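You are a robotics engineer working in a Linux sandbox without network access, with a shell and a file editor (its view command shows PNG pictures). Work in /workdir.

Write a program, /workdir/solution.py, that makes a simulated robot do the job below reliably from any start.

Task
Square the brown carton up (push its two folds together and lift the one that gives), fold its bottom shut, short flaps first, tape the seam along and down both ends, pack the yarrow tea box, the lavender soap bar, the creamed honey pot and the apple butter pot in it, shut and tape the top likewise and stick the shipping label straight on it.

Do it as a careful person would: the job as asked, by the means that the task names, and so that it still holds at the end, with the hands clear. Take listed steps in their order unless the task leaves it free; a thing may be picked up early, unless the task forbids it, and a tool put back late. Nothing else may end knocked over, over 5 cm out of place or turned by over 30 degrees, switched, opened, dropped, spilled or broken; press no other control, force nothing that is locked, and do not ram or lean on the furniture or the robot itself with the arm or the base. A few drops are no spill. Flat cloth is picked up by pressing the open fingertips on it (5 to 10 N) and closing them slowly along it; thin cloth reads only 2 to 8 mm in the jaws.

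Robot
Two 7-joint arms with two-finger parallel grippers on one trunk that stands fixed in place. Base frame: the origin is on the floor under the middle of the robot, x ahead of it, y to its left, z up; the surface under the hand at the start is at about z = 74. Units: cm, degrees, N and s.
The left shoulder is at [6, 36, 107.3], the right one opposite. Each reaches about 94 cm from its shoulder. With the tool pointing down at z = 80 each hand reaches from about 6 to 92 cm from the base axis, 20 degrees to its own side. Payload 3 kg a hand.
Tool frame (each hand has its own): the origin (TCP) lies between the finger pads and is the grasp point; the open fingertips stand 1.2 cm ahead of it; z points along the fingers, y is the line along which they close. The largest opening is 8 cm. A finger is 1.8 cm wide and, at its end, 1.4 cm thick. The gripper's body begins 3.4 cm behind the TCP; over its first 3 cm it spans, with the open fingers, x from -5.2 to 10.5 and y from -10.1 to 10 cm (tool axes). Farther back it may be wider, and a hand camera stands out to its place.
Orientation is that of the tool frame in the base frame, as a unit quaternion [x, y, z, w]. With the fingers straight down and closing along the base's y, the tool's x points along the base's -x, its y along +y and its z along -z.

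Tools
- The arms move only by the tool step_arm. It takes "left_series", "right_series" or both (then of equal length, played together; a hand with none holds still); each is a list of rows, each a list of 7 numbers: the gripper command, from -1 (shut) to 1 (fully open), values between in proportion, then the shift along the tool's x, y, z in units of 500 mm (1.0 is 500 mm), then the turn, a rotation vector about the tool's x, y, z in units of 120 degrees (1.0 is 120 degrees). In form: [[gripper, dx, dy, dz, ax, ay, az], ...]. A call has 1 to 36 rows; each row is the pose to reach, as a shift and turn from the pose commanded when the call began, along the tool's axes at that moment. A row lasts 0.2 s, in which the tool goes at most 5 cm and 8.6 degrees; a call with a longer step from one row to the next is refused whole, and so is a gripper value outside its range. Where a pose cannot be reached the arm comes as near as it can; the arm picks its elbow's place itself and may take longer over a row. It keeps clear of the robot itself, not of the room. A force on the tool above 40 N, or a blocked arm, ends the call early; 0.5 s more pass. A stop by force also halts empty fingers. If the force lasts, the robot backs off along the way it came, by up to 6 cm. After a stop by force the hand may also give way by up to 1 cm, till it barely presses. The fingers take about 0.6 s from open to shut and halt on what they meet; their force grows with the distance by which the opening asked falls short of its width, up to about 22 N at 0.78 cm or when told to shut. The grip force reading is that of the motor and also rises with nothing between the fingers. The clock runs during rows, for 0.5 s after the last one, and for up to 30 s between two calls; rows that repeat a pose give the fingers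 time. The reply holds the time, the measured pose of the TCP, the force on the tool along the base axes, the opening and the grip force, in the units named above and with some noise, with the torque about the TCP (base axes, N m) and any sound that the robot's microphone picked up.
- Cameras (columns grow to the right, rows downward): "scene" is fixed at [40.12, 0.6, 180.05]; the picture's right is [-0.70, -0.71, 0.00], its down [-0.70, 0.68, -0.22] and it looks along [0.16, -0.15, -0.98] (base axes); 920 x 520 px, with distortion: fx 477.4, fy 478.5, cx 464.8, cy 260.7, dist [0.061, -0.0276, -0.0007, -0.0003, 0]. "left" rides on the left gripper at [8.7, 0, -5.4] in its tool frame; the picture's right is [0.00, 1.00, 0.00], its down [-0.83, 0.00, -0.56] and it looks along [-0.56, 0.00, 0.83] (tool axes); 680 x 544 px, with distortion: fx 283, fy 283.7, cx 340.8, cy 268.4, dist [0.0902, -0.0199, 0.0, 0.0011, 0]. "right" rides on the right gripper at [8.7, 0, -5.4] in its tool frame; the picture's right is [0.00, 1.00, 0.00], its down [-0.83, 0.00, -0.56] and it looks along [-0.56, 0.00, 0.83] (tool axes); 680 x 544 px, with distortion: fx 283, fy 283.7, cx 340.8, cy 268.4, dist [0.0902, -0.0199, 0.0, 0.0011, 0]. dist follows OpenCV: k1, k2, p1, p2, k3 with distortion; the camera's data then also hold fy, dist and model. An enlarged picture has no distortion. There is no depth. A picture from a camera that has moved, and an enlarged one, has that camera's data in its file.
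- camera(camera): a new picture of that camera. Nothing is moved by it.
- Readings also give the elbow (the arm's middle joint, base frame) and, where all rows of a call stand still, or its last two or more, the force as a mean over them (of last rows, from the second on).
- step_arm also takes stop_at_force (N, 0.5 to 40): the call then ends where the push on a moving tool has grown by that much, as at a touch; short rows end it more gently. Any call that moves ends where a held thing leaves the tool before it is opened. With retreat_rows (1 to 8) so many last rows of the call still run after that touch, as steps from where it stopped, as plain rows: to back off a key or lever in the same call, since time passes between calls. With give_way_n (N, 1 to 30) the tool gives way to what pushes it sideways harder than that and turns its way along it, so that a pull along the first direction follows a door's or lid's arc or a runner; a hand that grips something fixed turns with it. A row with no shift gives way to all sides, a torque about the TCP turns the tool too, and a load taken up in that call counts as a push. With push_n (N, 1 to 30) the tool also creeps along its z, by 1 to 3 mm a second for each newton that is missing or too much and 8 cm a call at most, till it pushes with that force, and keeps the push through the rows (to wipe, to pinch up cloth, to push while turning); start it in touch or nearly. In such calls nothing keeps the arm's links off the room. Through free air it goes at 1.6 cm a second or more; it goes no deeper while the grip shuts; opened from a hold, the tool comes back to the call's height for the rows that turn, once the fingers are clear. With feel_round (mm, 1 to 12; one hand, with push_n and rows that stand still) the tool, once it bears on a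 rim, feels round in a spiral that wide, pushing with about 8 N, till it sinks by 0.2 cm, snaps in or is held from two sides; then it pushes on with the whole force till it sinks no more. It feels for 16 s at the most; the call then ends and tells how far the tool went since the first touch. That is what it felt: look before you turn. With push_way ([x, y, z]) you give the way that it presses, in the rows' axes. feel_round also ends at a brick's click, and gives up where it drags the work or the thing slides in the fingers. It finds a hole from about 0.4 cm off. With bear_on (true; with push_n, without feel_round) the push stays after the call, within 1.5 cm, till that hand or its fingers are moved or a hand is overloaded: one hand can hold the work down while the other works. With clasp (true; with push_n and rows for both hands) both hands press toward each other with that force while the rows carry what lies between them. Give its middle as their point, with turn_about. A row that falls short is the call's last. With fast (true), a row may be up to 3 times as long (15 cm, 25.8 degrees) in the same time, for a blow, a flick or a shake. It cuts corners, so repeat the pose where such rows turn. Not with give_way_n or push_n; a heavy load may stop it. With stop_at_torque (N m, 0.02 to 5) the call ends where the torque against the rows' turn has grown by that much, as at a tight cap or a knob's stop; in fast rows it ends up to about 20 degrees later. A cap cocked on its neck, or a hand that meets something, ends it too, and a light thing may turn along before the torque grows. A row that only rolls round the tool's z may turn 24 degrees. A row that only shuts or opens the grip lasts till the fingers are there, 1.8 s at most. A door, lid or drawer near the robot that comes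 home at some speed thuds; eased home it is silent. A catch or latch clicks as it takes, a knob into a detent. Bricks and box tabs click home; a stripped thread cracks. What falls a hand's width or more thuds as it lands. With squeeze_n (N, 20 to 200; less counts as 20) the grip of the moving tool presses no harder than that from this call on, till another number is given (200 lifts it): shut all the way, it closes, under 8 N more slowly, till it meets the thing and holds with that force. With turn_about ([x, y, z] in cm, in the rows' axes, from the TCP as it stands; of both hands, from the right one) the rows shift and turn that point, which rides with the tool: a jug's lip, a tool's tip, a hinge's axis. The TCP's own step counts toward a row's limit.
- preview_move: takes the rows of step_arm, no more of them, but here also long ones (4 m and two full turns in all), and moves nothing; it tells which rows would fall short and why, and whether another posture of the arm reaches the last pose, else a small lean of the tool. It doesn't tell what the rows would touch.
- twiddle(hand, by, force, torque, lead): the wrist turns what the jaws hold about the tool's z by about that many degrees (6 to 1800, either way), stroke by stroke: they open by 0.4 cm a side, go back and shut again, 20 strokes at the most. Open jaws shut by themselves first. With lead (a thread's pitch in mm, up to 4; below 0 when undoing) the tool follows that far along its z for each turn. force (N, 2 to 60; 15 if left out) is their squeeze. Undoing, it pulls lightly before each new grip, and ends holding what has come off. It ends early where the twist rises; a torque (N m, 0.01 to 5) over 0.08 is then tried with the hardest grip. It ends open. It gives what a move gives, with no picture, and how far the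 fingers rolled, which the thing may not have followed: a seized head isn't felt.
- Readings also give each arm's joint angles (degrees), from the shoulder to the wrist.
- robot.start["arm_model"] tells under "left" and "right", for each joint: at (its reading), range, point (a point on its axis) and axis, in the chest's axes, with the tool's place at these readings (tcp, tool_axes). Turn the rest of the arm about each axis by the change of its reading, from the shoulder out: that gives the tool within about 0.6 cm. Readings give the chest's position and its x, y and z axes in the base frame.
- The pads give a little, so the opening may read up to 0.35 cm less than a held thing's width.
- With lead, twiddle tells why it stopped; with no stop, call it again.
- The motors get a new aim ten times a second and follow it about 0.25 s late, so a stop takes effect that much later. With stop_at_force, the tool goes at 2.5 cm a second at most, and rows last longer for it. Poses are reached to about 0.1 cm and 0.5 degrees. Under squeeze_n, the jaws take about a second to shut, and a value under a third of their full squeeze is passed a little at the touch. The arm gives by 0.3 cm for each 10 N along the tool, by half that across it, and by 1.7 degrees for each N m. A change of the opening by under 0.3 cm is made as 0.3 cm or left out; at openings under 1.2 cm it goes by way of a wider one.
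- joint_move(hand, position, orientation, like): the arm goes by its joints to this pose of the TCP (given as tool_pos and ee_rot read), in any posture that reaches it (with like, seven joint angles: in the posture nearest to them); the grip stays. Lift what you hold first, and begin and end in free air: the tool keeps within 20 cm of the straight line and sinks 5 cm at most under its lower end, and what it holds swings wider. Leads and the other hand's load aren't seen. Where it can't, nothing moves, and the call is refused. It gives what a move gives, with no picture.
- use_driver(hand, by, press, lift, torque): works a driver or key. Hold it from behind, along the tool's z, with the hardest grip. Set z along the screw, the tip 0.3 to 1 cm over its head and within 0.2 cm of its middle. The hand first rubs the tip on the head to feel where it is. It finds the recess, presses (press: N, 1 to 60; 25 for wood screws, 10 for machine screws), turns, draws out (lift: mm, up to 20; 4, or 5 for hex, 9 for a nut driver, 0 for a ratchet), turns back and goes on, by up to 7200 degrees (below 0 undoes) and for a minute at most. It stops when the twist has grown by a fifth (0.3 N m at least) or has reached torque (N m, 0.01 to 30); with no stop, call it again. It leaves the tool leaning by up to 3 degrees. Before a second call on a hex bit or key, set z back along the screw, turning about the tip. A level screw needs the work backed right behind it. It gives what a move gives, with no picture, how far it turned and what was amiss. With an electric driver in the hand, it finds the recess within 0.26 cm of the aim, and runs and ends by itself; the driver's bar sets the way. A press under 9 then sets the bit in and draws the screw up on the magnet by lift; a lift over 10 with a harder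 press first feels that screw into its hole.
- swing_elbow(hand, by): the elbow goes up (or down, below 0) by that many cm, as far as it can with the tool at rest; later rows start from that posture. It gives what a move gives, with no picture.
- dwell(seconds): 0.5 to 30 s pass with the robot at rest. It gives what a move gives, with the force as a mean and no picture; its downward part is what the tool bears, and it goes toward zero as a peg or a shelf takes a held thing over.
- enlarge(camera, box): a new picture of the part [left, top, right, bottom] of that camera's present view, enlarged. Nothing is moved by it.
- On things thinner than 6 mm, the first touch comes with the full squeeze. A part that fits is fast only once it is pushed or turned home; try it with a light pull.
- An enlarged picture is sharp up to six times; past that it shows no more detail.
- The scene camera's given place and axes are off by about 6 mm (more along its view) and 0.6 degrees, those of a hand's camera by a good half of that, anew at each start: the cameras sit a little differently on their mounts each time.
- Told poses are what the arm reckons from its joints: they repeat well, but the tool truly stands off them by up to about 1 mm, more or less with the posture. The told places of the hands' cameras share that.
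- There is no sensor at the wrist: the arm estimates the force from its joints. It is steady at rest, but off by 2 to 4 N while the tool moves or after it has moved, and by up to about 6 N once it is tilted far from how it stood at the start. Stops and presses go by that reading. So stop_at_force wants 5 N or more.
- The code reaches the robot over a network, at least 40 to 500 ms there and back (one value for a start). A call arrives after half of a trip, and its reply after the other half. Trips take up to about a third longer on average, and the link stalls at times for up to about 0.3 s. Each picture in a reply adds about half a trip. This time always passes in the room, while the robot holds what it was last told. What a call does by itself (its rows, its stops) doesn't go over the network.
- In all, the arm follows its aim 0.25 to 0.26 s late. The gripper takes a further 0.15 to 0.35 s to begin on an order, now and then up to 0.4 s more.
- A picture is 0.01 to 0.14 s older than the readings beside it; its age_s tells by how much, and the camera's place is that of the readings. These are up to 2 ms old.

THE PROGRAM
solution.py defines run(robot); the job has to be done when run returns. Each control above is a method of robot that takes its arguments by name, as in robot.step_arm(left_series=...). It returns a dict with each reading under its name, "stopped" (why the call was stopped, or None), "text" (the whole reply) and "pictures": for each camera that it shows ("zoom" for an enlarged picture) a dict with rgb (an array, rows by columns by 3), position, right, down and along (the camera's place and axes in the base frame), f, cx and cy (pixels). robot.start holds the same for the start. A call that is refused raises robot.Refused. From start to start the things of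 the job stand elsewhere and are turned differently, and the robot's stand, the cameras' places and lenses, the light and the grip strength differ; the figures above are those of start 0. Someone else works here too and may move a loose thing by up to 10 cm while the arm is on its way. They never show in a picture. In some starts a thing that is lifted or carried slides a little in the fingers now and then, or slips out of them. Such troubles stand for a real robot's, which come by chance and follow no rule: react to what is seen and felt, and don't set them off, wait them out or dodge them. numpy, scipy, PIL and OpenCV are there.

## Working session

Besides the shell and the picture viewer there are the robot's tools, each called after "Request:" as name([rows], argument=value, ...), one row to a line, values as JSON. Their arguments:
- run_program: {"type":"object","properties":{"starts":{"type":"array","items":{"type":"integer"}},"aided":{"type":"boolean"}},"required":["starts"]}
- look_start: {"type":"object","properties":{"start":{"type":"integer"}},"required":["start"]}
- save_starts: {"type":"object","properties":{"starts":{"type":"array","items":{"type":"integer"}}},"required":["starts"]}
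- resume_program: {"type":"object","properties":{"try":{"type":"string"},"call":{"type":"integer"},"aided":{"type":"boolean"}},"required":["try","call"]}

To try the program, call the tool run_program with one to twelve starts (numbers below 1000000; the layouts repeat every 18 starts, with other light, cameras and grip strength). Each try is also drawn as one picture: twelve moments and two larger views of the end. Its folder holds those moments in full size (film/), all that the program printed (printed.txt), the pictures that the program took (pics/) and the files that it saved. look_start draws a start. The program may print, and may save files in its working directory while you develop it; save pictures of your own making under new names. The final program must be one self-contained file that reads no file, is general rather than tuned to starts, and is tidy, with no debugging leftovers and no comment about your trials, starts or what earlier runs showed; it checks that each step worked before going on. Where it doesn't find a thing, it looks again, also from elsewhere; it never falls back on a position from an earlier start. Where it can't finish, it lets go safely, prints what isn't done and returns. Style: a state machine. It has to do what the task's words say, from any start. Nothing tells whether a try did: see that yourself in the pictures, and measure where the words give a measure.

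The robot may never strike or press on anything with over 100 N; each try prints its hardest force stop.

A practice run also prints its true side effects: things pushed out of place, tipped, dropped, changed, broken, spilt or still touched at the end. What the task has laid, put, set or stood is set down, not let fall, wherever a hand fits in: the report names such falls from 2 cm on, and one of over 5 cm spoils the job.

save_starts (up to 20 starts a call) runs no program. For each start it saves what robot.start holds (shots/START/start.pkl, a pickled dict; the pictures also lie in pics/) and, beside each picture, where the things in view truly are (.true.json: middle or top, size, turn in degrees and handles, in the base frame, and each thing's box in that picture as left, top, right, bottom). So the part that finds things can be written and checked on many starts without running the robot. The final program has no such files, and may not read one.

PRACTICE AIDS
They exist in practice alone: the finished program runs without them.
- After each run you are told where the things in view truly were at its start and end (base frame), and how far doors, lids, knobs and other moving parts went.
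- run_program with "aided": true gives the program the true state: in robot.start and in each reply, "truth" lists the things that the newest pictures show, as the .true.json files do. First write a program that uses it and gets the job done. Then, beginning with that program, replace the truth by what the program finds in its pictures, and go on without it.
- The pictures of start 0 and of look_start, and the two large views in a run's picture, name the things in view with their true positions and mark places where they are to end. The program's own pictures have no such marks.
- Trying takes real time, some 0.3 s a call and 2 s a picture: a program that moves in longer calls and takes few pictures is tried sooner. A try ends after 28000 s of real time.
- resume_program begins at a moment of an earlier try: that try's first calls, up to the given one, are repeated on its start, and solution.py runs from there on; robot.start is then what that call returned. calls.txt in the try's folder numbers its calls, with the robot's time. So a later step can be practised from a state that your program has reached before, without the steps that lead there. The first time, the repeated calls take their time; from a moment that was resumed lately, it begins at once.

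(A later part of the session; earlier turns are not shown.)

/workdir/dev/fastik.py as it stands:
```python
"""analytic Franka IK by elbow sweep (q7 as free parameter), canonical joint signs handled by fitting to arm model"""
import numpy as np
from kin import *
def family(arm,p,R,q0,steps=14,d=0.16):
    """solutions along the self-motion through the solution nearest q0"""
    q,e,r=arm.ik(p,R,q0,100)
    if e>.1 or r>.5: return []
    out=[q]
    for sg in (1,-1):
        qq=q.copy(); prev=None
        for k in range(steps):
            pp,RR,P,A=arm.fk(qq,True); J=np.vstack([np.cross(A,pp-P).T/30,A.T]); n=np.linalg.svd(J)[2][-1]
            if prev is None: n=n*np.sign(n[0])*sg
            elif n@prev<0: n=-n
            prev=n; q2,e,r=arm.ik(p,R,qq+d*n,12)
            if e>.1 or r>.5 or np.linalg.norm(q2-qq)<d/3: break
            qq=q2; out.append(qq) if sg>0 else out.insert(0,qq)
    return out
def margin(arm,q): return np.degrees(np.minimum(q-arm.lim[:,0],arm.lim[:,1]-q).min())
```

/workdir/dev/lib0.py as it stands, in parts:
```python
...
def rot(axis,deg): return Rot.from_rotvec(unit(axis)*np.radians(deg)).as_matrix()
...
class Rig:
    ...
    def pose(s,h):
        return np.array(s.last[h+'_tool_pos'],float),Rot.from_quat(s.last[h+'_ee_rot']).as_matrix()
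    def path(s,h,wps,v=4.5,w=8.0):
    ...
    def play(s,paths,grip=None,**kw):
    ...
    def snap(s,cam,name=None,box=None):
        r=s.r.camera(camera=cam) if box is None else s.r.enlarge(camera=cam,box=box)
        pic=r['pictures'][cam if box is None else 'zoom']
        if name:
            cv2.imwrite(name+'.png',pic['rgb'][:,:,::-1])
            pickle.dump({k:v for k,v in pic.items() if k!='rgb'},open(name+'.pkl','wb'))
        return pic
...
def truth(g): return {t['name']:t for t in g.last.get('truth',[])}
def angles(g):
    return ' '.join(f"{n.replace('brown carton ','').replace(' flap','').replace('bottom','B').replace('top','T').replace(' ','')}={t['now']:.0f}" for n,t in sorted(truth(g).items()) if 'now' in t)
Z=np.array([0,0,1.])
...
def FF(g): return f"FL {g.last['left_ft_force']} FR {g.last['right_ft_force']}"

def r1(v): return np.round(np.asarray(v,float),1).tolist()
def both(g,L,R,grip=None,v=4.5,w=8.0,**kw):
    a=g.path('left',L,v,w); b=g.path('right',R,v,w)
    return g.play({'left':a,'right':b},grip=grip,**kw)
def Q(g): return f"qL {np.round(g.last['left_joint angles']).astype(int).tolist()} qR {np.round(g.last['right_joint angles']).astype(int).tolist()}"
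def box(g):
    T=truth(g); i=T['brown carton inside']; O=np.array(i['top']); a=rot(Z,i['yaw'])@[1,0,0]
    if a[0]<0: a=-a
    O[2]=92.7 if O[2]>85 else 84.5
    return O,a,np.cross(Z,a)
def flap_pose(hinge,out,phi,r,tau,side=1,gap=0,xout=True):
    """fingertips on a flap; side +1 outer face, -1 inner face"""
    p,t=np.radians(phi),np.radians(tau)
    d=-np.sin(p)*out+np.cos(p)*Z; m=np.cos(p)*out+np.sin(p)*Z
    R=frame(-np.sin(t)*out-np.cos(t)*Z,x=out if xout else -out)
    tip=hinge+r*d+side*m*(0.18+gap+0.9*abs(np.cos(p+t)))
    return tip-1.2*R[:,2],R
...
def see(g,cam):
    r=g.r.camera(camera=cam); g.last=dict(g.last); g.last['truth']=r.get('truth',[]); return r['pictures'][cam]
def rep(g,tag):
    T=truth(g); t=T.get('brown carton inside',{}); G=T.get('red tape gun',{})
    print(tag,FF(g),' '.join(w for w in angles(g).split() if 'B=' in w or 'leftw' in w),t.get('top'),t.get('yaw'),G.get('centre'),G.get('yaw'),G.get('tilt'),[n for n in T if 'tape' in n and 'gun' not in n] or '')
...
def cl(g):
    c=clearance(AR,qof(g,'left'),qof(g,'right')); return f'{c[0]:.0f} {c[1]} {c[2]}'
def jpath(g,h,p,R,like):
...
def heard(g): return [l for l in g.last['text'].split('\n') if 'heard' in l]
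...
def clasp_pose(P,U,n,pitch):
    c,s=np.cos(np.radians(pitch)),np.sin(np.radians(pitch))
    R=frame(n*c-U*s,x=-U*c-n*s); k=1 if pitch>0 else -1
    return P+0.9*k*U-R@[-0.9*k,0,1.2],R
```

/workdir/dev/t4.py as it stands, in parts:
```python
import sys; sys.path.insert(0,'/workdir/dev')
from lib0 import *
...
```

```bash
cd /workdir; sed -n '167,190p' runs/035_start11/calls.txt | tr '\n' ';'; cat > solution.py <<'E'
import sys; sys.path.insert(0,'/workdir/dev')
from lib0 import *
def run(robot):
    g=Rig(robot); see(g,'scene')
    O=np.array([53.9,-19.8,92.7]); a=rot(Z,25)@[1,0,0]; b=np.cross(Z,a)
    def poses(C,psi,pitch,gap):
        U=rot(b,psi)@Z if psi else Z
        return clasp_pose(C+(8.875+gap)*b,U,-b,pitch),clasp_pose(C-(8.875+gap)*b,U,b,pitch)
    C=O-6.7*Z
    def seq(items,**kw):
        P=[poses(*i) for i in items]; return both(g,[p[0] for p in P],[p[1] for p in P],**kw)
    def tell(tag): print(tag,FF(g),truth(g)['brown carton inside']['top'],truth(g)['brown carton'].get('foot_top_z'),r1(g.pose('left')[0]-g.cmd['left'][0]),r1(g.pose('right')[0]-g.cmd['right'][0]),heard(g))
    seq([(C,0,40,-.7)],v=.5); tell('clasp')
    for h in (0.5,1,2,4,9):
        seq([(C+h*Z,0,40,-.7)],v=.5); tell(h)
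    g.snap('scene','s0')
    C1=C+9*Z
    for lo in (0,60,120):
        seq([(C1,p,np.interp(p,[0,180],[40,-22]),-.7) for p in range(lo+3,lo+61,3)]); tell(lo+60)
    C2=np.array([*C[:2],81.1]); seq([(C2+2*Z,180,-22,-.7)],v=1); seq([(C2,180,-22,-.7)],v=.5); tell('set'); g.snap('scene','s1')
    seq([(C2,180,-22,2)],v=1); seq([(C2+14*Z,180,-22,5)]); see(g,'scene'); rep(g,'free'); print(angles(g),Q(g))
E
```

```text
167 353.7 s camera;168 355.2 s step_arm;169 358.1 s joint_move;170 361.1 s joint_move;171 363.2 s step_arm;172 364.7 s step_arm;173 366.0 s step_arm;174 367.7 s step_arm;175 367.9 s camera;176 369.3 s step_arm;177 372.6 s joint_move;178 376.1 s joint_move;179 377.7 s step_arm;180 379.2 s step_arm;181 380.4 s step_arm;182 383.2 s step_arm;183 385.9 s step_arm;184 388.6 s step_arm;185 389.9 s step_arm;186 390.8 s step_arm;187 391.0 s camera;188 392.0 s step_arm;189 393.5 s step_arm;190 393.7 s camera;
```

Request:
resume_program(try="runs/035_start11", call=179, aided=true)

```text
start 11: the program crashed; ended at 407 s after 13 calls; force stops 0; side effects: none; picture: runs/036_start11/film.png
truly, at the start (base frame, cm): brown carton middle [58.7, -9.7, 74.2], turned -85.0 degrees; yarrow tea box middle [61.8, 33.3, 75.8], turned 178.0 degrees; brown carton inside top [54.3, -10.1, 82.8], turned -85.0 degrees; lavender soap bar middle [71.1, 12.4, 75.3], turned 124.0 degrees; creamed honey pot middle [52.0, 14.6, 76.0], turned 72.0 degrees; apple butter pot middle [50.4, 30.9, 76.0], turned 98.0 degrees; shipping label middle [85.3, 16.8, 81.5], turned -74.0 degrees; brown carton back wall middle [60.1, -26.7, 75.2], turned to 178.0 degrees (shut 90.0, open 0.0); brown carton left wall middle [58.4, -6.2, 74.9], turned to 2.0 degrees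 (shut 90.0, open 0.0); brown carton back top flap middle [69.4, -25.9, 75.2], turned to 0.0 degrees (shut 90.0, open 0.0); brown carton front top flap middle [68.1, -9.0, 74.2], turned to 0.0 degrees (shut 90.0, open 0.0); brown carton back bottom flap middle [50.7, -27.4, 75.2], turned to 0.0 degrees (shut 90.0, open 0.0); brown carton left top flap middle [67.4, -5.5, 74.9], turned to 0.0 degrees (shut 90.0, open 0.0); brown carton right wall middle [60.4, -30.2, 74.5], turned to 2.0 degrees (shut 90.0, open 0.0); brown carton front bottom flap middle [49.4, -10.5, 74.2], turned to 0.0 degrees (shut 90.0, open 0.0); brown carton left bottom flap middle [49.5, -7.0, 74.9], turned to 0.0 degrees (shut 90.0, open 0.0)
truly, at the end (base frame, cm): brown carton middle [0.9, -45.4, 5.2], turned 54.0 degrees; yarrow tea box middle [61.8, 33.3, 75.8], turned 178.0 degrees; lavender soap bar middle [71.1, 12.4, 75.3], turned 124.0 degrees; creamed honey pot middle [52.0, 14.6, 76.0], turned 72.0 degrees; shipping label middle [85.3, 16.8, 81.5], turned -74.0 degrees; red tape gun middle [65.4, -54.5, 76.9], turned 10.0 degrees; carton leaflet middle [92.3, -14.6, 87.3], turned -84.0 degrees
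truly, parts that move: brown carton back wall turns from 90 (shut) to 0 (open) degrees: 178 at the start, 92.2 to 178 on the way, 92.3 at the end; brown carton left wall turns from 90 (shut) to 0 (open) degrees: 2 at the start, 2 to 87.8 on the way, 87.7 at the end; brown carton back top flap turns from 90 (shut) to 0 (open) degrees: 0 at the start, 0 to 1 on the way, 0.8 at the end; brown carton front top flap turns from 90 (shut) to 0 (open) degrees: 0 at the start, 0 to 1.5 on the way, 0.2 at the end; brown carton back bottom flap turns from 90 (shut) to 0 (open) degrees: 0 at the start, 0 to 90.3 on the way, 90.2 at the end; brown carton left top flap turns from 90 (shut) to 0 (open) degrees: 0 at the start, 0 to 0 on the way, 0 at the end; brown carton right wall turns from 90 (shut) to 0 (open) degrees: 2 at the start, 2 to 87.8 on the way, 87.7 at the end; brown carton front bottom flap turns from 90 (shut) to 0 (open) degrees: 0 at the start, 0 to 90.5 on the way, 90.4 at the end
clasp FL [-6.0, 13.0, 1.3] FR [6.4, -9.7, -1.2] [54.0, -19.9, 92.1] [82.6, 92.7] [-0.2, 0.5, -0.1] [0.4, -0.8, 0.2] []
0.5 FL [-5.5, 12.6, 0.6] FR [4.8, -11.8, -1.6] [54.0, -19.9, 92.1] [82.6, 92.7] [-0.1, 0.5, -0.2] [0.4, -0.7, 0.1] []
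1 FL [-5.3, 13.2, 0.5] FR [6.8, -10.6, -1.7] [54.0, -19.9, 92.1] [82.6, 92.7] [-0.1, 0.5, -0.1] [0.4, -0.7, 0.1] []
2 FL [-6.0, 13.0, 0.0] FR [7.0, -12.9, -1.9] [54.0, -19.9, 92.1] [82.6, 92.7] [-0.2, 0.5, -0.2] [0.3, -0.8, 0.1] []
4 FL [-6.6, 13.9, 1.9] FR [6.8, -11.3, -2.1] [54.0, -19.9, 92.1] [82.6, 92.7] [-0.2, 0.5, -0.2] [0.4, -0.7, 0.1] []
9 FL [0.5, 0.4, 1.9] FR [1.6, 0.2, -2.5] [54.0, -19.8, 92.1] [82.6, 92.7] [-0.0, 0.0, -0.0] [0.0, -0.0, -0.0] []
60 FL [-3.1, 13.7, 10.8] FR [9.7, -10.5, 10.2] [53.4, -20.2, 92.1] [82.6, 92.7] [0.1, 0.5, 0.2] [0.5, -0.6, 0.4] []
120 FL [-6.9, 10.8, 2.8] FR [5.9, -11.8, -1.8] [49.7, -21.9, 92.2] [82.6, 92.9] [-0.2, 0.4, -0.1] [0.2, -0.7, -0.0] []
180 FL [-5.6, 10.4, 0.9] FR [5.5, -8.8, -1.6] [48.0, -22.6, 95.9] [81.5, 102.3] [-0.2, 0.4, -0.1] [0.2, -0.6, -0.0] []
Traceback (most recent call last):
  File "solution.py", line 20, in run
    C2=np.array([*C[:2],81.1]); seq([(C2+2*Z,180,-22,-.7)],v=1); seq([(C2,180,-22,-.7)],v=.5); tell('set'); g.snap('scene','s1')
                                                                                               ~~~~^^^^^^^
  File "solution.py", line 12, in tell
    def tell(tag): print(tag,FF(g),truth(g)['brown carton inside']['top'],truth(g)['brown carton'].get('foot_top_z'),r1(g.pose('left')[0]-g.cmd['left'][0]),r1(g.pose('right')[0]-g.cmd['right'][0]),heard(g))
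                                   ~~~~~~~~^^^^^^^^^^^^^^^^^^^^^^^
KeyError: 'brown carton inside'
```

```bash
cd /workdir; cat > solution.py <<'E'
import sys; sys.path.insert(0,'/workdir/dev')
from lib0 import *
def run(robot):
    g=Rig(robot); see(g,'scene')
    def poses(C,psi,pitch,gap):
        U=rot(b,psi)@Z if psi else Z
        return clasp_pose(C+(8.875+gap)*b,U,-b,pitch),clasp_pose(C-(8.875+gap)*b,U,b,pitch)
    def seq(items,**kw):
        P=[poses(*i) for i in items]; return both(g,[p[0] for p in P],[p[1] for p in P],**kw)
    def tell(tag): print(tag,FF(g),truth(g)['brown carton inside']['top'],truth(g)['brown carton'].get('foot_top_z'),heard(g))
    for pitch,grip in ((40,1),(60,1),(20,1),(1,1),(-15,1),(1,-1),(30,-1)):
        O,a,b=box(g); C=O-4*Z
        seq([(C,0,pitch,1)],v=2,grip={'left':grip,'right':grip}); seq([(C,0,pitch,-.7)],v=.5); tell((pitch,grip))
        seq([(C+1.5*Z,0,pitch,-.7)],v=.5); tell('   up')
        seq([(C,0,pitch,-.7)],v=.5)
        if pitch==40 or grip<0: seq([(C+2*a,0,pitch,-.7)],v=.5); tell('   along'); seq([(C,0,pitch,-.7)],v=.5)
        seq([(C,0,pitch,1)],v=1)
    O,a,b=box(g); C=O-4*Z
    seq([(C,0,1,0.1)],v=1,grip={'left':1,'right':1})
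    seq([(C+1.5*Z,0,1,0.1)],v=.3,clasp=True,push_n=12); tell('clasp mode'); print(g.last['text'][-400:])
E
```

```text
(no output)
```

Request:
resume_program(try="runs/035_start11", call=179, aided=true)

```text
start 11: the program crashed; ended at 378 s after 1 calls; force stops 0; side effects: none; picture: runs/037_start11/film.png
truly, at the start (base frame, cm): brown carton middle [58.7, -9.7, 74.2], turned -85.0 degrees; yarrow tea box middle [61.8, 33.3, 75.8], turned 178.0 degrees; brown carton inside top [54.3, -10.1, 82.8], turned -85.0 degrees; lavender soap bar middle [71.1, 12.4, 75.3], turned 124.0 degrees; creamed honey pot middle [52.0, 14.6, 76.0], turned 72.0 degrees; apple butter pot middle [50.4, 30.9, 76.0], turned 98.0 degrees; shipping label middle [85.3, 16.8, 81.5], turned -74.0 degrees; brown carton back wall middle [60.1, -26.7, 75.2], turned to 178.0 degrees (shut 90.0, open 0.0); brown carton left wall middle [58.4, -6.2, 74.9], turned to 2.0 degrees (shut 90.0, open 0.0); brown carton back top flap middle [69.4, -25.9, 75.2], turned to 0.0 degrees (shut 90.0, open 0.0); brown carton front top flap middle [68.1, -9.0, 74.2], turned to 0.0 degrees (shut 90.0, open 0.0); brown carton back bottom flap middle [50.7, -27.4, 75.2], turned to 0.0 degrees (shut 90.0, open 0.0); brown carton left top flap middle [67.4, -5.5, 74.9], turned to 0.0 degrees (shut 90.0, open 0.0); brown carton right wall middle [60.4, -30.2, 74.5], turned to 2.0 degrees (shut 90.0, open 0.0); brown carton front bottom flap middle [49.4, -10.5, 74.2], turned to 0.0 degrees (shut 90.0, open 0.0); brown carton left bottom flap middle [49.5, -7.0, 74.9], turned to 0.0 degrees (shut 90.0, open 0.0)
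truly, at the end (base frame, cm): brown carton middle [50.2, -12.0, 87.6], turned -155.0 degrees; yarrow tea box middle [61.8, 33.3, 75.8], turned 178.0 degrees; shipping label middle [85.3, 16.8, 81.5], turned -74.0 degrees; brown carton back wall middle [57.0, -28.0, 87.6], turned to 92.2 degrees (shut 90.0, open 0.0); brown carton back top flap middle [56.9, -27.9, 78.3], turned to 1.0 degrees (shut 90.0, open 0.0); brown carton front top flap middle [50.3, -12.1, 78.3], turned to 1.5 degrees (shut 90.0, open 0.0); brown carton back bottom flap middle [55.1, -24.1, 92.7], turned to 90.3 degrees (shut 90.0, open 0.0); brown carton front bottom flap middle [52.0, -15.9, 92.7], turned to 90.5 degrees (shut 90.0, open 0.0); brown carton right bottom flap middle [46.5, -23.5, 91.9], turned to 96.2 degrees (shut 90.0, open 0.0); brown carton left wall middle [64.6, -14.9, 87.6], turned to 87.8 degrees (shut 90.0, open 0.0); brown carton right wall middle [42.5, -25.1, 87.6], turned to 87.8 degrees (shut 90.0, open 0.0); brown carton left top flap middle [64.6, -14.9, 78.7], turned to -0.0 degrees (shut 90.0, open 0.0); brown carton right top flap middle [42.5, -25.1, 78.7], turned to -0.0 degrees (shut 90.0, open 0.0); red tape gun middle [65.4, -54.5, 76.9], turned 10.0 degrees; carton leaflet middle [92.3, -14.6, 87.3], turned -84.0 degrees
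truly, parts that move: brown carton back wall turns from 90 (shut) to 0 (open) degrees: 178 at the start, 92.2 to 178 on the way, 92.2 at the end; brown carton left wall turns from 90 (shut) to 0 (open) degrees: 2 at the start, 2 to 87.8 on the way, 87.8 at the end; brown carton back top flap turns from 90 (shut) to 0 (open) degrees: 0 at the start, 0 to 1 on the way, 1 at the end; brown carton front top flap turns from 90 (shut) to 0 (open) degrees: 0 at the start, 0 to 1.5 on the way, 1.5 at the end; brown carton back bottom flap turns from 90 (shut) to 0 (open) degrees: 0 at the start, 0 to 90.3 on the way, 90.3 at the end; brown carton left top flap turns from 90 (shut) to 0 (open) degrees: 0 at the start, 0 to 0 on the way, -0 at the end; brown carton right wall turns from 90 (shut) to 0 (open) degrees: 2 at the start, 2 to 87.8 on the way, 87.8 at the end; brown carton front bottom flap turns from 90 (shut) to 0 (open) degrees: 0 at the start, 0 to 90.5 on the way, 90.5 at the end
Traceback (most recent call last):
  File "solution.py", line 12, in run
    O,a,b=box(g); C=O-4*Z
          ~~~^^^
  File "/workdir/dev/lib0.py", line 97, in box
    T=truth(g); i=T['brown carton inside']; O=np.array(i['top']); a=rot(Z,i['yaw'])@[1,0,0]
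                  ~^^^^^^^^^^^^^^^^^^^^^^^
KeyError: 'brown carton inside'
```

```bash
cd /workdir; python - <<'E'
s=open('dev/lib0.py').read()
s=s.replace("""    T=truth(g); i=T['brown carton inside']; O=np.array(i['top']); a=rot(Z,i['yaw'])@[1,0,0]
""","""    T=truth(g); i=T['brown carton']; a=rot(Z,i['yaw'])@[1,0,0]; c=np.array(i['centre']); O=(c+T['brown carton back wall']['centre'])/2
""")
open('dev/lib0.py','w').write(s)
s=open('solution.py').read()
s=s.replace("truth(g)['brown carton inside']['top']","truth(g)['brown carton']['centre']")
open('solution.py','w').write(s)
E
```

```text
(no output)
```

Request:
resume_program(try="runs/035_start11", call=179, aided=true)

```text
start 11: the program ran to its end; ended at 437 s after 44 calls; force stops 0; side effects: order carton is still touched; order carton back is still touched; picture: runs/038_start11/film.png
truly, at the start (base frame, cm): brown carton middle [58.7, -9.7, 74.2], turned -85.0 degrees; yarrow tea box middle [61.8, 33.3, 75.8], turned 178.0 degrees; brown carton inside top [54.3, -10.1, 82.8], turned -85.0 degrees; lavender soap bar middle [71.1, 12.4, 75.3], turned 124.0 degrees; creamed honey pot middle [52.0, 14.6, 76.0], turned 72.0 degrees; apple butter pot middle [50.4, 30.9, 76.0], turned 98.0 degrees; shipping label middle [85.3, 16.8, 81.5], turned -74.0 degrees; brown carton back wall middle [60.1, -26.7, 75.2], turned to 178.0 degrees (shut 90.0, open 0.0); brown carton left wall middle [58.4, -6.2, 74.9], turned to 2.0 degrees (shut 90.0, open 0.0); brown carton back top flap middle [69.4, -25.9, 75.2], turned to 0.0 degrees (shut 90.0, open 0.0); brown carton front top flap middle [68.1, -9.0, 74.2], turned to 0.0 degrees (shut 90.0, open 0.0); brown carton back bottom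 flap middle [50.7, -27.4, 75.2], turned to 0.0 degrees (shut 90.0, open 0.0); brown carton left top flap middle [67.4, -5.5, 74.9], turned to 0.0 degrees (shut 90.0, open 0.0); brown carton right wall middle [60.4, -30.2, 74.5], turned to 2.0 degrees (shut 90.0, open 0.0); brown carton front bottom flap middle [49.4, -10.5, 74.2], turned to 0.0 degrees (shut 90.0, open 0.0); brown carton left bottom flap middle [49.5, -7.0, 74.9], turned to 0.0 degrees (shut 90.0, open 0.0)
truly, at the end (base frame, cm): brown carton middle [50.4, -12.2, 88.9], turned -155.0 degrees; yarrow tea box middle [61.8, 33.3, 75.8], turned 178.0 degrees; lavender soap bar middle [71.1, 12.4, 75.3], turned 124.0 degrees; apple butter pot middle [50.4, 30.9, 76.0], turned 98.0 degrees; shipping label middle [85.3, 16.8, 81.5], turned -74.0 degrees; brown carton back wall middle [57.1, -28.2, 89.1], turned to 92.3 degrees (shut 90.0, open 0.0); brown carton front bottom flap middle [52.2, -16.0, 94.0], turned to 90.3 degrees (shut 90.0, open 0.0); brown carton back bottom flap middle [55.3, -24.2, 94.1], turned to 90.1 degrees (shut 90.0, open 0.0); brown carton back top flap middle [57.1, -28.2, 79.7], turned to 0.6 degrees (shut 90.0, open 0.0); brown carton front top flap middle [50.5, -12.3, 79.6], turned to 0.7 degrees (shut 90.0, open 0.0); brown carton left bottom flap middle [60.9, -16.7, 93.0], turned to 98.5 degrees (shut 90.0, open 0.0); brown carton right wall middle [42.7, -25.3, 89.0], turned to 87.7 degrees (shut 90.0, open 0.0); brown carton left wall middle [64.9, -15.1, 89.0], turned to 87.7 degrees (shut 90.0, open 0.0); brown carton right top flap middle [42.8, -25.4, 80.0], turned to -0.0 degrees (shut 90.0, open 0.0); brown carton left top flap middle [64.9, -15.1, 80.0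], turned to -0.0 degrees (shut 90.0, open 0.0); red tape gun middle [65.7, -54.1, 76.9], turned 10.0 degrees
truly, parts that move: brown carton back wall turns from 90 (shut) to 0 (open) degrees: 178 at the start, 92.2 to 178 on the way, 92.3 at the end; brown carton left wall turns from 90 (shut) to 0 (open) degrees: 2 at the start, 2 to 87.8 on the way, 87.7 at the end; brown carton back top flap turns from 90 (shut) to 0 (open) degrees: 0 at the start, 0 to 1.1 on the way, 0.6 at the end; brown carton front top flap turns from 90 (shut) to 0 (open) degrees: 0 at the start, -0.2 to 1.5 on the way, 0.7 at the end; brown carton back bottom flap turns from 90 (shut) to 0 (open) degrees: 0 at the start, 0 to 90.3 on the way, 90.1 at the end; brown carton left top flap turns from 90 (shut) to 0 (open) degrees: 0 at the start, 0 to 0 on the way, -0 at the end; brown carton right wall turns from 90 (shut) to 0 (open) degrees: 2 at the start, 2 to 87.8 on the way, 87.7 at the end; brown carton front bottom flap turns from 90 (shut) to 0 (open) degrees: 0 at the start, 0 to 90.5 on the way, 90.3 at the end
(40, 1) FL [-6.7, 13.1, 1.2] FR [6.7, -11.1, -1.0] [50.2, -12.1, 87.6] [82.6, 92.7] []
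   up FL [-5.5, 12.7, -0.1] FR [5.8, -10.6, -1.1] [50.2, -12.1, 87.6] [82.6, 92.7] []
   along FL [-8.0, 13.3, 2.5] FR [7.3, -11.3, -1.2] [50.3, -12.1, 87.6] [82.6, 92.7] []
(60, 1) FL [-6.8, 15.8, 1.4] FR [7.4, -14.7, -0.2] [50.3, -12.1, 87.6] [82.6, 92.7] []
   up FL [-8.0, 14.7, 0.0] FR [8.9, -14.0, -1.3] [50.3, -12.1, 87.6] [82.6, 92.7] []
(20, 1) FL [-8.1, 13.5, 2.1] FR [6.6, -11.6, -0.5] [50.3, -12.1, 87.6] [82.6, 92.7] []
   up FL [-7.2, 11.5, 0.9] FR [6.4, -11.9, -2.8] [50.3, -12.1, 87.6] [82.6, 92.7] []
(1, 1) FL [-9.1, 13.8, 6.8] FR [7.4, -13.7, -1.0] [50.3, -12.1, 87.6] [82.6, 92.7] []
   up FL [-7.8, 11.9, 1.0] FR [6.2, -11.4, -2.3] [50.3, -12.1, 88.9] [83.8, 93.9] []
STOPPED stopped in row 3 (right hand): the arm was blocked (hand on something outside); the commanded pose is now the measured one
STOPPED stopped in row 4 (right hand): the arm was blocked (hand on something outside); the commanded pose is now the measured one
(-15, 1) FL [-0.7, -3.1, 2.2] FR [-0.6, 0.2, -1.7] [50.4, -12.4, 87.6] [82.6, 92.7] []
   up FL [-9.9, 12.8, 0.6] FR [8.4, -11.6, -3.5] [50.3, -12.1, 88.6] [83.5, 93.7] []
STOPPED stopped in row 3 (right hand): the arm was blocked (hand on something outside); the commanded pose is now the measured one
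STOPPED stopped in row 2 (right hand): the arm was blocked (hand on something outside); the commanded pose is now the measured one
(1, -1) FL [-9.0, 14.3, 6.6] FR [7.9, -12.3, -1.6] [50.4, -12.2, 87.6] [82.6, 92.7] []
   up FL [-7.9, 14.2, 1.8] FR [6.2, -13.2, -2.6] [50.5, -12.2, 88.9] [83.9, 94.0] []
   along FL [-10.4, 12.7, 7.9] FR [6.9, -14.7, -1.2] [52.3, -11.4, 87.6] [82.6, 92.7] []
(30, -1) FL [-6.4, 12.2, 1.6] FR [6.0, -12.8, 0.0] [50.4, -12.2, 87.6] [82.6, 92.7] []
   up FL [-6.2, 12.4, 0.4] FR [4.0, -11.9, -2.0] [50.4, -12.1, 87.6] [82.6, 92.7] []
   along FL [-7.6, 11.6, 1.1] FR [5.9, -10.8, 0.5] [50.4, -12.1, 87.6] [82.6, 92.7] []
clasp mode FL [-4.9, 10.9, 0.2] FR [5.4, -8.8, -1.0] [50.4, -12.2, 88.9] [83.9, 94.0] []
: 0.0
right_joint angles: [-31.1, 47.6, 20.6, 98.3, 47.3, 102.7, -143.3]
right_elbow: [31.9, -48.32, 122.9]
left joints allow a turn about the tool's z of: [30.0, -360.0]
right joints allow a turn about the tool's z of: [270.0, -100.0]
chest position: [0.01, 0.01, 107.3]
chest axes: [[1.0, 0.0, 0.0], [0.0, 1.0, 0.0], [0.0, 0.0, 1.0]]
hardest press of base, trunk or arm so far: 44 N
stops so far: 4
```

```bash
cd /workdir
cat > solution.py <<'E'
import sys; sys.path.insert(0,'/workdir/dev')
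from lib0 import *
def run(robot):
    g=Rig(robot); see(g,'scene')
    def poses(C,psi,pitch,gap):
        U=rot(b,psi)@Z if psi else Z
        return clasp_pose(C+(8.875+gap)*b,U,-b,pitch),clasp_pose(C-(8.875+gap)*b,U,b,pitch)
    def seq(items,**kw):
        P=[poses(*i) for i in items]; return both(g,[p[0] for p in P],[p[1] for p in P],**kw)
    def tell(tag): print(tag,FF(g),truth(g)['brown carton'].get('foot_top_z'),truth(g)['brown carton back wall']['centre'][2])
    psi0=0
    for psi,pitch in ((0,16),(0,12),(0,8),(180,-10),(180,-16),(180,-22),(180,-30),(180,-40)):
        O,a,b=box(g); C=O-4*Z
        if psi!=psi0: seq([(C+5*Z,p,np.interp(p,[0,180],[8,-10]),2) for p in range(0,181,8)]); psi0=psi; print(Q(g))
        seq([(C,psi,pitch,1)],v=2); seq([(C,psi,pitch,-.7)],v=.5)
        seq([(C+1.5*Z,psi,pitch,-.7)],v=.5); tell((psi,pitch))
        seq([(C,psi,pitch,-.7)],v=.5)
        seq([(C,psi,pitch,1)],v=1)
E
```

```text
(no output)
```

Request:
resume_program(try="runs/035_start11", call=179, aided=true)

```text
start 11: the program ran to its end; ended at 439 s after 43 calls; force stops 0; side effects: none; picture: runs/039_start11/film.png
truly, at the start (base frame, cm): brown carton middle [58.7, -9.7, 74.2], turned -85.0 degrees; yarrow tea box middle [61.8, 33.3, 75.8], turned 178.0 degrees; brown carton inside top [54.3, -10.1, 82.8], turned -85.0 degrees; lavender soap bar middle [71.1, 12.4, 75.3], turned 124.0 degrees; creamed honey pot middle [52.0, 14.6, 76.0], turned 72.0 degrees; apple butter pot middle [50.4, 30.9, 76.0], turned 98.0 degrees; shipping label middle [85.3, 16.8, 81.5], turned -74.0 degrees; brown carton back wall middle [60.1, -26.7, 75.2], turned to 178.0 degrees (shut 90.0, open 0.0); brown carton left wall middle [58.4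, -6.2, 74.9], turned to 2.0 degrees (shut 90.0, open 0.0); brown carton back top flap middle [69.4, -25.9, 75.2], turned to 0.0 degrees (shut 90.0, open 0.0); brown carton front top flap middle [68.1, -9.0, 74.2], turned to 0.0 degrees (shut 90.0, open 0.0); brown carton back bottom flap middle [50.7, -27.4, 75.2], turned to 0.0 degrees (shut 90.0, open 0.0); brown carton left top flap middle [67.4, -5.5, 74.9], turned to 0.0 degrees (shut 90.0, open 0.0); brown carton right wall middle [60.4, -30.2, 74.5], turned to 2.0 degrees (shut 90.0, open 0.0); brown carton front bottom flap middle [49.4, -10.5, 74.2], turned to 0.0 degrees (shut 90.0, open 0.0); brown carton left bottom flap middle [49.5, -7.0, 74.9], turned to 0.0 degrees (shut 90.0, open 0.0)
truly, at the end (base frame, cm): brown carton middle [50.3, -12.0, 87.6], turned -155.0 degrees; brown carton inside top [54.0, -19.9, 92.1], turned -155.0 degrees; brown carton back wall middle [57.1, -28.0, 87.6], turned to 92.3 degrees (shut 90.0, open 0.0); brown carton back bottom flap middle [55.3, -24.1, 92.7], turned to 90.1 degrees (shut 90.0, open 0.0); brown carton front bottom flap middle [52.2, -15.9, 92.7], turned to 90.4 degrees (shut 90.0, open 0.0); brown carton front top flap middle [50.3, -12.0, 78.3], turned to 0.3 degrees (shut 90.0, open 0.0); brown carton back top flap middle [57.1, -28.0, 78.3], turned to 0.8 degrees (shut 90.0, open 0.0); brown carton right bottom flap middle [46.6, -23.5, 91.9], turned to 96.1 degrees (shut 90.0, open 0.0); brown carton left bottom flap middle [60.8, -16.5, 91.7], turned to 98.7 degrees (shut 90.0, open 0.0); brown carton left wall middle [64.8, -14.8, 87.6], turned to 87.7 degrees (shut 90.0, open 0.0); brown carton right wall middle [42.7, -25.2, 87.6], turned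 to 87.7 degrees (shut 90.0, open 0.0); brown carton left top flap middle [64.8, -14.8, 78.7], turned to -0.0 degrees (shut 90.0, open 0.0); brown carton right top flap middle [42.7, -25.2, 78.7], turned to -0.0 degrees (shut 90.0, open 0.0); red tape gun middle [65.4, -54.5, 76.9], turned 10.0 degrees; carton leaflet middle [92.3, -14.6, 87.3], turned -84.0 degrees
truly, parts that move: brown carton back wall turns from 90 (shut) to 0 (open) degrees: 178 at the start, 92.2 to 178 on the way, 92.3 at the end; brown carton left wall turns from 90 (shut) to 0 (open) degrees: 2 at the start, 2 to 87.8 on the way, 87.7 at the end; brown carton back top flap turns from 90 (shut) to 0 (open) degrees: 0 at the start, 0 to 1 on the way, 0.8 at the end; brown carton front top flap turns from 90 (shut) to 0 (open) degrees: 0 at the start, -0.2 to 1.5 on the way, 0.3 at the end; brown carton back bottom flap turns from 90 (shut) to 0 (open) degrees: 0 at the start, 0 to 90.3 on the way, 90.1 at the end; brown carton left top flap turns from 90 (shut) to 0 (open) degrees: 0 at the start, 0 to 0 on the way, -0 at the end; brown carton right wall turns from 90 (shut) to 0 (open) degrees: 2 at the start, 2 to 87.8 on the way, 87.7 at the end; brown carton front bottom flap turns from 90 (shut) to 0 (open) degrees: 0 at the start, 0 to 90.5 on the way, 90.4 at the end
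(0, 16) FL [-7.1, 13.0, -0.7] FR [9.3, -11.0, -2.8] [83.8, 93.9] 89.2
(0, 12) FL [-7.4, 11.0, 0.4] FR [8.7, -10.7, -0.7] [83.8, 94.0] 89.1
(0, 8) FL [-6.6, 11.6, -0.6] FR [7.3, -11.2, -1.6] [83.8, 93.9] 89.2
qL [-14, 30, 55, 131, 150, 43, -11] qR [-12, 38, -2, 99, 54, 108, 29]
(180, -10) FL [-7.5, 13.6, 0.0] FR [6.7, -11.7, -4.1] [83.9, 94.0] 89.2
(180, -16) FL [-8.6, 11.7, 1.4] FR [6.8, -9.9, -1.4] [83.9, 94.1] 89.1
(180, -22) FL [-6.8, 13.1, 1.4] FR [7.6, -12.2, -2.3] [82.6, 92.7] 87.7
(180, -30) FL [-7.2, 13.3, 0.4] FR [7.1, -13.5, -1.0] [82.6, 92.7] 87.6
(180, -40) FL [-6.6, 14.8, 0.3] FR [7.5, -12.3, -0.8] [82.6, 92.7] 87.7
```

```bash
cd /workdir
cat > solution.py <<'E'
import sys; sys.path.insert(0,'/workdir/dev')
from lib0 import *
def run(robot):
    g=Rig(robot); see(g,'scene'); O,a,b=box(g)
    def poses(C,psi,pitch,gap):
        U=rot(b,psi)@Z if psi else Z
        return clasp_pose(C+(8.875+gap)*b,U,-b,pitch),clasp_pose(C-(8.875+gap)*b,U,b,pitch)
    def seq(items,**kw):
        P=[poses(*i) for i in items]; return both(g,[p[0] for p in P],[p[1] for p in P],**kw)
    def tell(tag): print(tag,FF(g),truth(g)['brown carton'],heard(g))
    C=np.array([*O[:2],85.3]); seq([(C,0,13,1.5)],v=2); seq([(C,0,13,-.7)],v=.5)
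    C1=np.array([55,-21,93.5]); seq([(C1,0,13,-.7)],v=1); tell('up')
    seq([(C1,p,np.interp(p,[0,180],[13,-13]),-.7) for p in range(4,181,4)]); tell('flipped'); print(Q(g),cl(g))
    C2=np.array([55,-21,81.8]); seq([(C2+1.5*Z,180,-13,-.7)],v=1.5); seq([(C2,180,-13,-.7)],v=.4); tell('set')
    seq([(C2,180,-13,2)],v=1); seq([(C2+14*Z,180,-13,5)]); see(g,'scene'); print(angles(g),Q(g))
    O,a,b=box(g); O[2]=84.45; print(O,a,truth(g).get('brown carton inside'))
    def pair(fl,fr,ph,v=1.6):
        return g.play({'left':g.path('left',[fl(p) for p in ph],v),'right':g.path('right',[fr(p) for p in ph],v)})
    up=lambda P,d:(P[0]+d*Z,P[1])
    fl=lambda p,gap=0:flap_pose(O+8.7*b,b,p,6.5,15,-1,gap); fr=lambda p,gap=0:flap_pose(O-8.7*b,-b,p,6.5,15,-1,gap)
    seq([(C2+22*Z,180,-13,5)])
    jpath(g,'left',*up(fl(0,1.5),10),[30,20,10,110,10,50,-60]); jpath(g,'right',*up(fr(0,1.5),10),[0,10,0,120,10,60,-110])
    both(g,[fl(0,1.5)],[fr(0,1.5)],v=2); pair(fl,fr,np.arange(0,-41,-10)); print(angles(g),FF(g))
    L=[];R=[]; b0=b
    for y in np.linspace(0,-60,13):
        b=rot(Z,y)@b0; L.append(fl(-40)); R.append(fr(-40))
    both(g,L,R); rep(g,'turned'); print(Q(g),cl(g))
    pair(fl,fr,np.arange(-40,-108,-6)); print(angles(g),FF(g)); robot.dwell(seconds=4)
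    pair(fl,fr,np.arange(-100,-39,10)); both(g,[up(fl(-40),14)],[up(fr(-40),14)]); print(angles(g)); rep(g,'splayed')
    g.snap('left','l1')
E
```

```text
(no output)
```

Request:
resume_program(try="runs/035_start11", call=179, aided=true)

```text
start 11: the program ran to its end; ended at 430 s after 23 calls; force stops 0; side effects: none; picture: runs/040_start11/film.png
truly, at the start (base frame, cm): brown carton middle [58.7, -9.7, 74.2], turned -85.0 degrees; yarrow tea box middle [61.8, 33.3, 75.8], turned 178.0 degrees; brown carton inside top [54.3, -10.1, 82.8], turned -85.0 degrees; lavender soap bar middle [71.1, 12.4, 75.3], turned 124.0 degrees; creamed honey pot middle [52.0, 14.6, 76.0], turned 72.0 degrees; apple butter pot middle [50.4, 30.9, 76.0], turned 98.0 degrees; shipping label middle [85.3, 16.8, 81.5], turned -74.0 degrees; brown carton back wall middle [60.1, -26.7, 75.2], turned to 178.0 degrees (shut 90.0, open 0.0); brown carton left wall middle [58.4, -6.2, 74.9], turned to 2.0 degrees (shut 90.0, open 0.0); brown carton back top flap middle [69.4, -25.9, 75.2], turned to 0.0 degrees (shut 90.0, open 0.0); brown carton front top flap middle [68.1, -9.0, 74.2], turned to 0.0 degrees (shut 90.0, open 0.0); brown carton back bottom flap middle [50.7, -27.4, 75.2], turned to 0.0 degrees (shut 90.0, open 0.0); brown carton left top flap middle [67.4, -5.5, 74.9], turned to 0.0 degrees (shut 90.0, open 0.0); brown carton right wall middle [60.4, -30.2, 74.5], turned to 2.0 degrees (shut 90.0, open 0.0); brown carton front bottom flap middle [49.4, -10.5, 74.2], turned to 0.0 degrees (shut 90.0, open 0.0); brown carton left bottom flap middle [49.5, -7.0, 74.9], turned to 0.0 degrees (shut 90.0, open 0.0)
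truly, at the end (base frame, cm): brown carton middle [58.8, -13.0, 79.2], turned -26.0 degrees; yarrow tea box middle [61.8, 33.3, 75.8], turned 178.0 degrees; brown carton inside top [55.0, -20.8, 74.8], turned -26.0 degrees; creamed honey pot middle [52.0, 14.6, 76.0], turned 72.0 degrees; apple butter pot middle [50.4, 30.9, 76.0], turned 98.0 degrees; shipping label middle [85.3, 16.8, 81.5], turned -74.0 degrees; brown carton front top flap middle [60.5, -9.6, 86.4], turned to -60.4 degrees (shut 90.0, open 0.0); brown carton back top flap middle [50.2, -32.2, 86.4], turned to -60.2 degrees (shut 90.0, open 0.0); brown carton right top flap middle [66.3, -26.3, 88.2], turned to -0.0 degrees (shut 90.0, open 0.0); brown carton left top flap middle [44.4, -15.6, 88.2], turned to -0.0 degrees (shut 90.0, open 0.0); brown carton back wall middle [51.8, -28.9, 79.2], turned to 92.3 degrees (shut 90.0, open 0.0); brown carton right wall middle [66.3, -26.3, 79.2], turned to 87.7 degrees (shut 90.0, open 0.0); brown carton left wall middle [44.4, -15.6, 79.2], turned to 87.7 degrees (shut 90.0, open 0.0); brown carton front bottom flap middle [56.9, -16.9, 74.2], turned to 90.4 degrees (shut 90.0, open 0.0); brown carton back bottom flap middle [53.7, -25.0, 74.2], turned to 90.1 degrees (shut 90.0, open 0.0); brown carton left bottom flap middle [48.3, -17.3, 75.0], turned to 95.4 degrees (shut 90.0, open 0.0)
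truly, parts that move: brown carton back wall turns from 90 (shut) to 0 (open) degrees: 178 at the start, 92.2 to 178 on the way, 92.3 at the end; brown carton left wall turns from 90 (shut) to 0 (open) degrees: 2 at the start, 2 to 87.8 on the way, 87.7 at the end; brown carton back top flap turns from 90 (shut) to 0 (open) degrees: 0 at the start, -104.2 to 1 on the way, -60.2 at the end; brown carton front top flap turns from 90 (shut) to 0 (open) degrees: 0 at the start, -104.5 to 1.5 on the way, -60.4 at the end; brown carton back bottom flap turns from 90 (shut) to 0 (open) degrees: 0 at the start, 0 to 90.3 on the way, 90.1 at the end; brown carton left top flap turns from 90 (shut) to 0 (open) degrees: 0 at the start, 0 to 0 on the way, -0 at the end; brown carton right wall turns from 90 (shut) to 0 (open) degrees: 2 at the start, 2 to 87.8 on the way, 87.7 at the end; brown carton front bottom flap turns from 90 (shut) to 0 (open) degrees: 0 at the start, 0 to 90.5 on the way, 90.4 at the end
up FL [-9.4, 13.1, 0.7] FR [5.4, -12.4, -3.3] {'name': 'brown carton', 'centre': [51.7, -13.1, 95.6], 'size': [24.0, 10.1, 0.4], 'yaw': -155.0, 'tilt': 89, 'foot_top_z': [90.6, 100.7]} []
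flipped FL [-6.5, 12.5, 0.8] FR [5.7, -12.7, -1.3] {'name': 'brown carton', 'centre': [51.0, -13.4, 91.0], 'size': [24.0, 10.1, 0.4], 'yaw': 25.0, 'tilt': 89, 'foot_top_z': [85.9, 96.0]} []
qL [-17, 45, 62, 120, 152, 28, -20] qR [-12, 37, -2, 99, 53, 105, 34] 19 fingers fingers
set FL [-7.5, 12.2, 4.0] FR [6.8, -11.7, -0.9] {'name': 'brown carton', 'centre': [51.1, -13.4, 79.3], 'size': [24.0, 10.1, 0.4], 'yaw': 25.0, 'tilt': 89, 'foot_top_z': [74.2, 84.3]} []
backB=90 backT=1 backwall=92 frontB=90 frontT=0 leftB=96 leftT=-0 leftwall=88 rightB=93 rightT=-0 rightwall=88 qL [-30, 38, 71, 130, 150, 30, -16] qR [-14, 40, -3, 90, 52, 112, 36]
[ 55.   -21.    84.45] [0.90630779 0.42261826 0.        ] None
jpath 2 [42, 20, 6, 103, 4, 43, -20] qL [42, 20, 6, 103, 4, 43, -20] qR [-15, 33, -3, 90, 53, 116, 42] 19 fingers fingers
jpath 1 [2, 2, 4, 123, 16, 61, -118] qL [42, 20, 6, 103, 4, 42, -20] qR [-4, 2, 10, 123, 16, 61, -118] 4 flange wrist
backB=90 backT=-38 backwall=92 frontB=90 frontT=-37 leftB=96 leftT=-0 leftwall=88 rightB=93 rightT=-0 rightwall=88 FL [2.4, -3.4, 5.2] FR [-1.9, 3.8, 1.9]
turned FL [-4.6, 1.6, 7.4] FR [2.8, 1.2, 4.4] backB=90 frontB=90 leftB=96 leftwall=88 rightB=93 None None [65.4, -54.5, 76.9] 10.0 0 
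qL [21, 44, 21, 80, 1, 57, -89] qR [2, -7, 5, 157, 30, 23, -76] 15 wrist wrist
backB=90 backT=-104 backwall=92 frontB=90 frontT=-104 leftB=95 leftT=-0 leftwall=88 rightB=93 rightT=-0 rightwall=88 FL [-3.2, 1.4, 7.4] FR [0.4, 2.3, 6.2]
backB=90 backT=-60 backwall=92 frontB=90 frontT=-60 leftB=95 leftT=-0 leftwall=88 rightB=93 rightT=-0 rightwall=88
splayed FL [-0.4, -0.2, 1.0] FR [0.1, 1.6, 0.2] backB=90 frontB=90 leftB=95 leftwall=88 rightB=93 None None [65.4, -54.5, 76.9] 10.0 0
```

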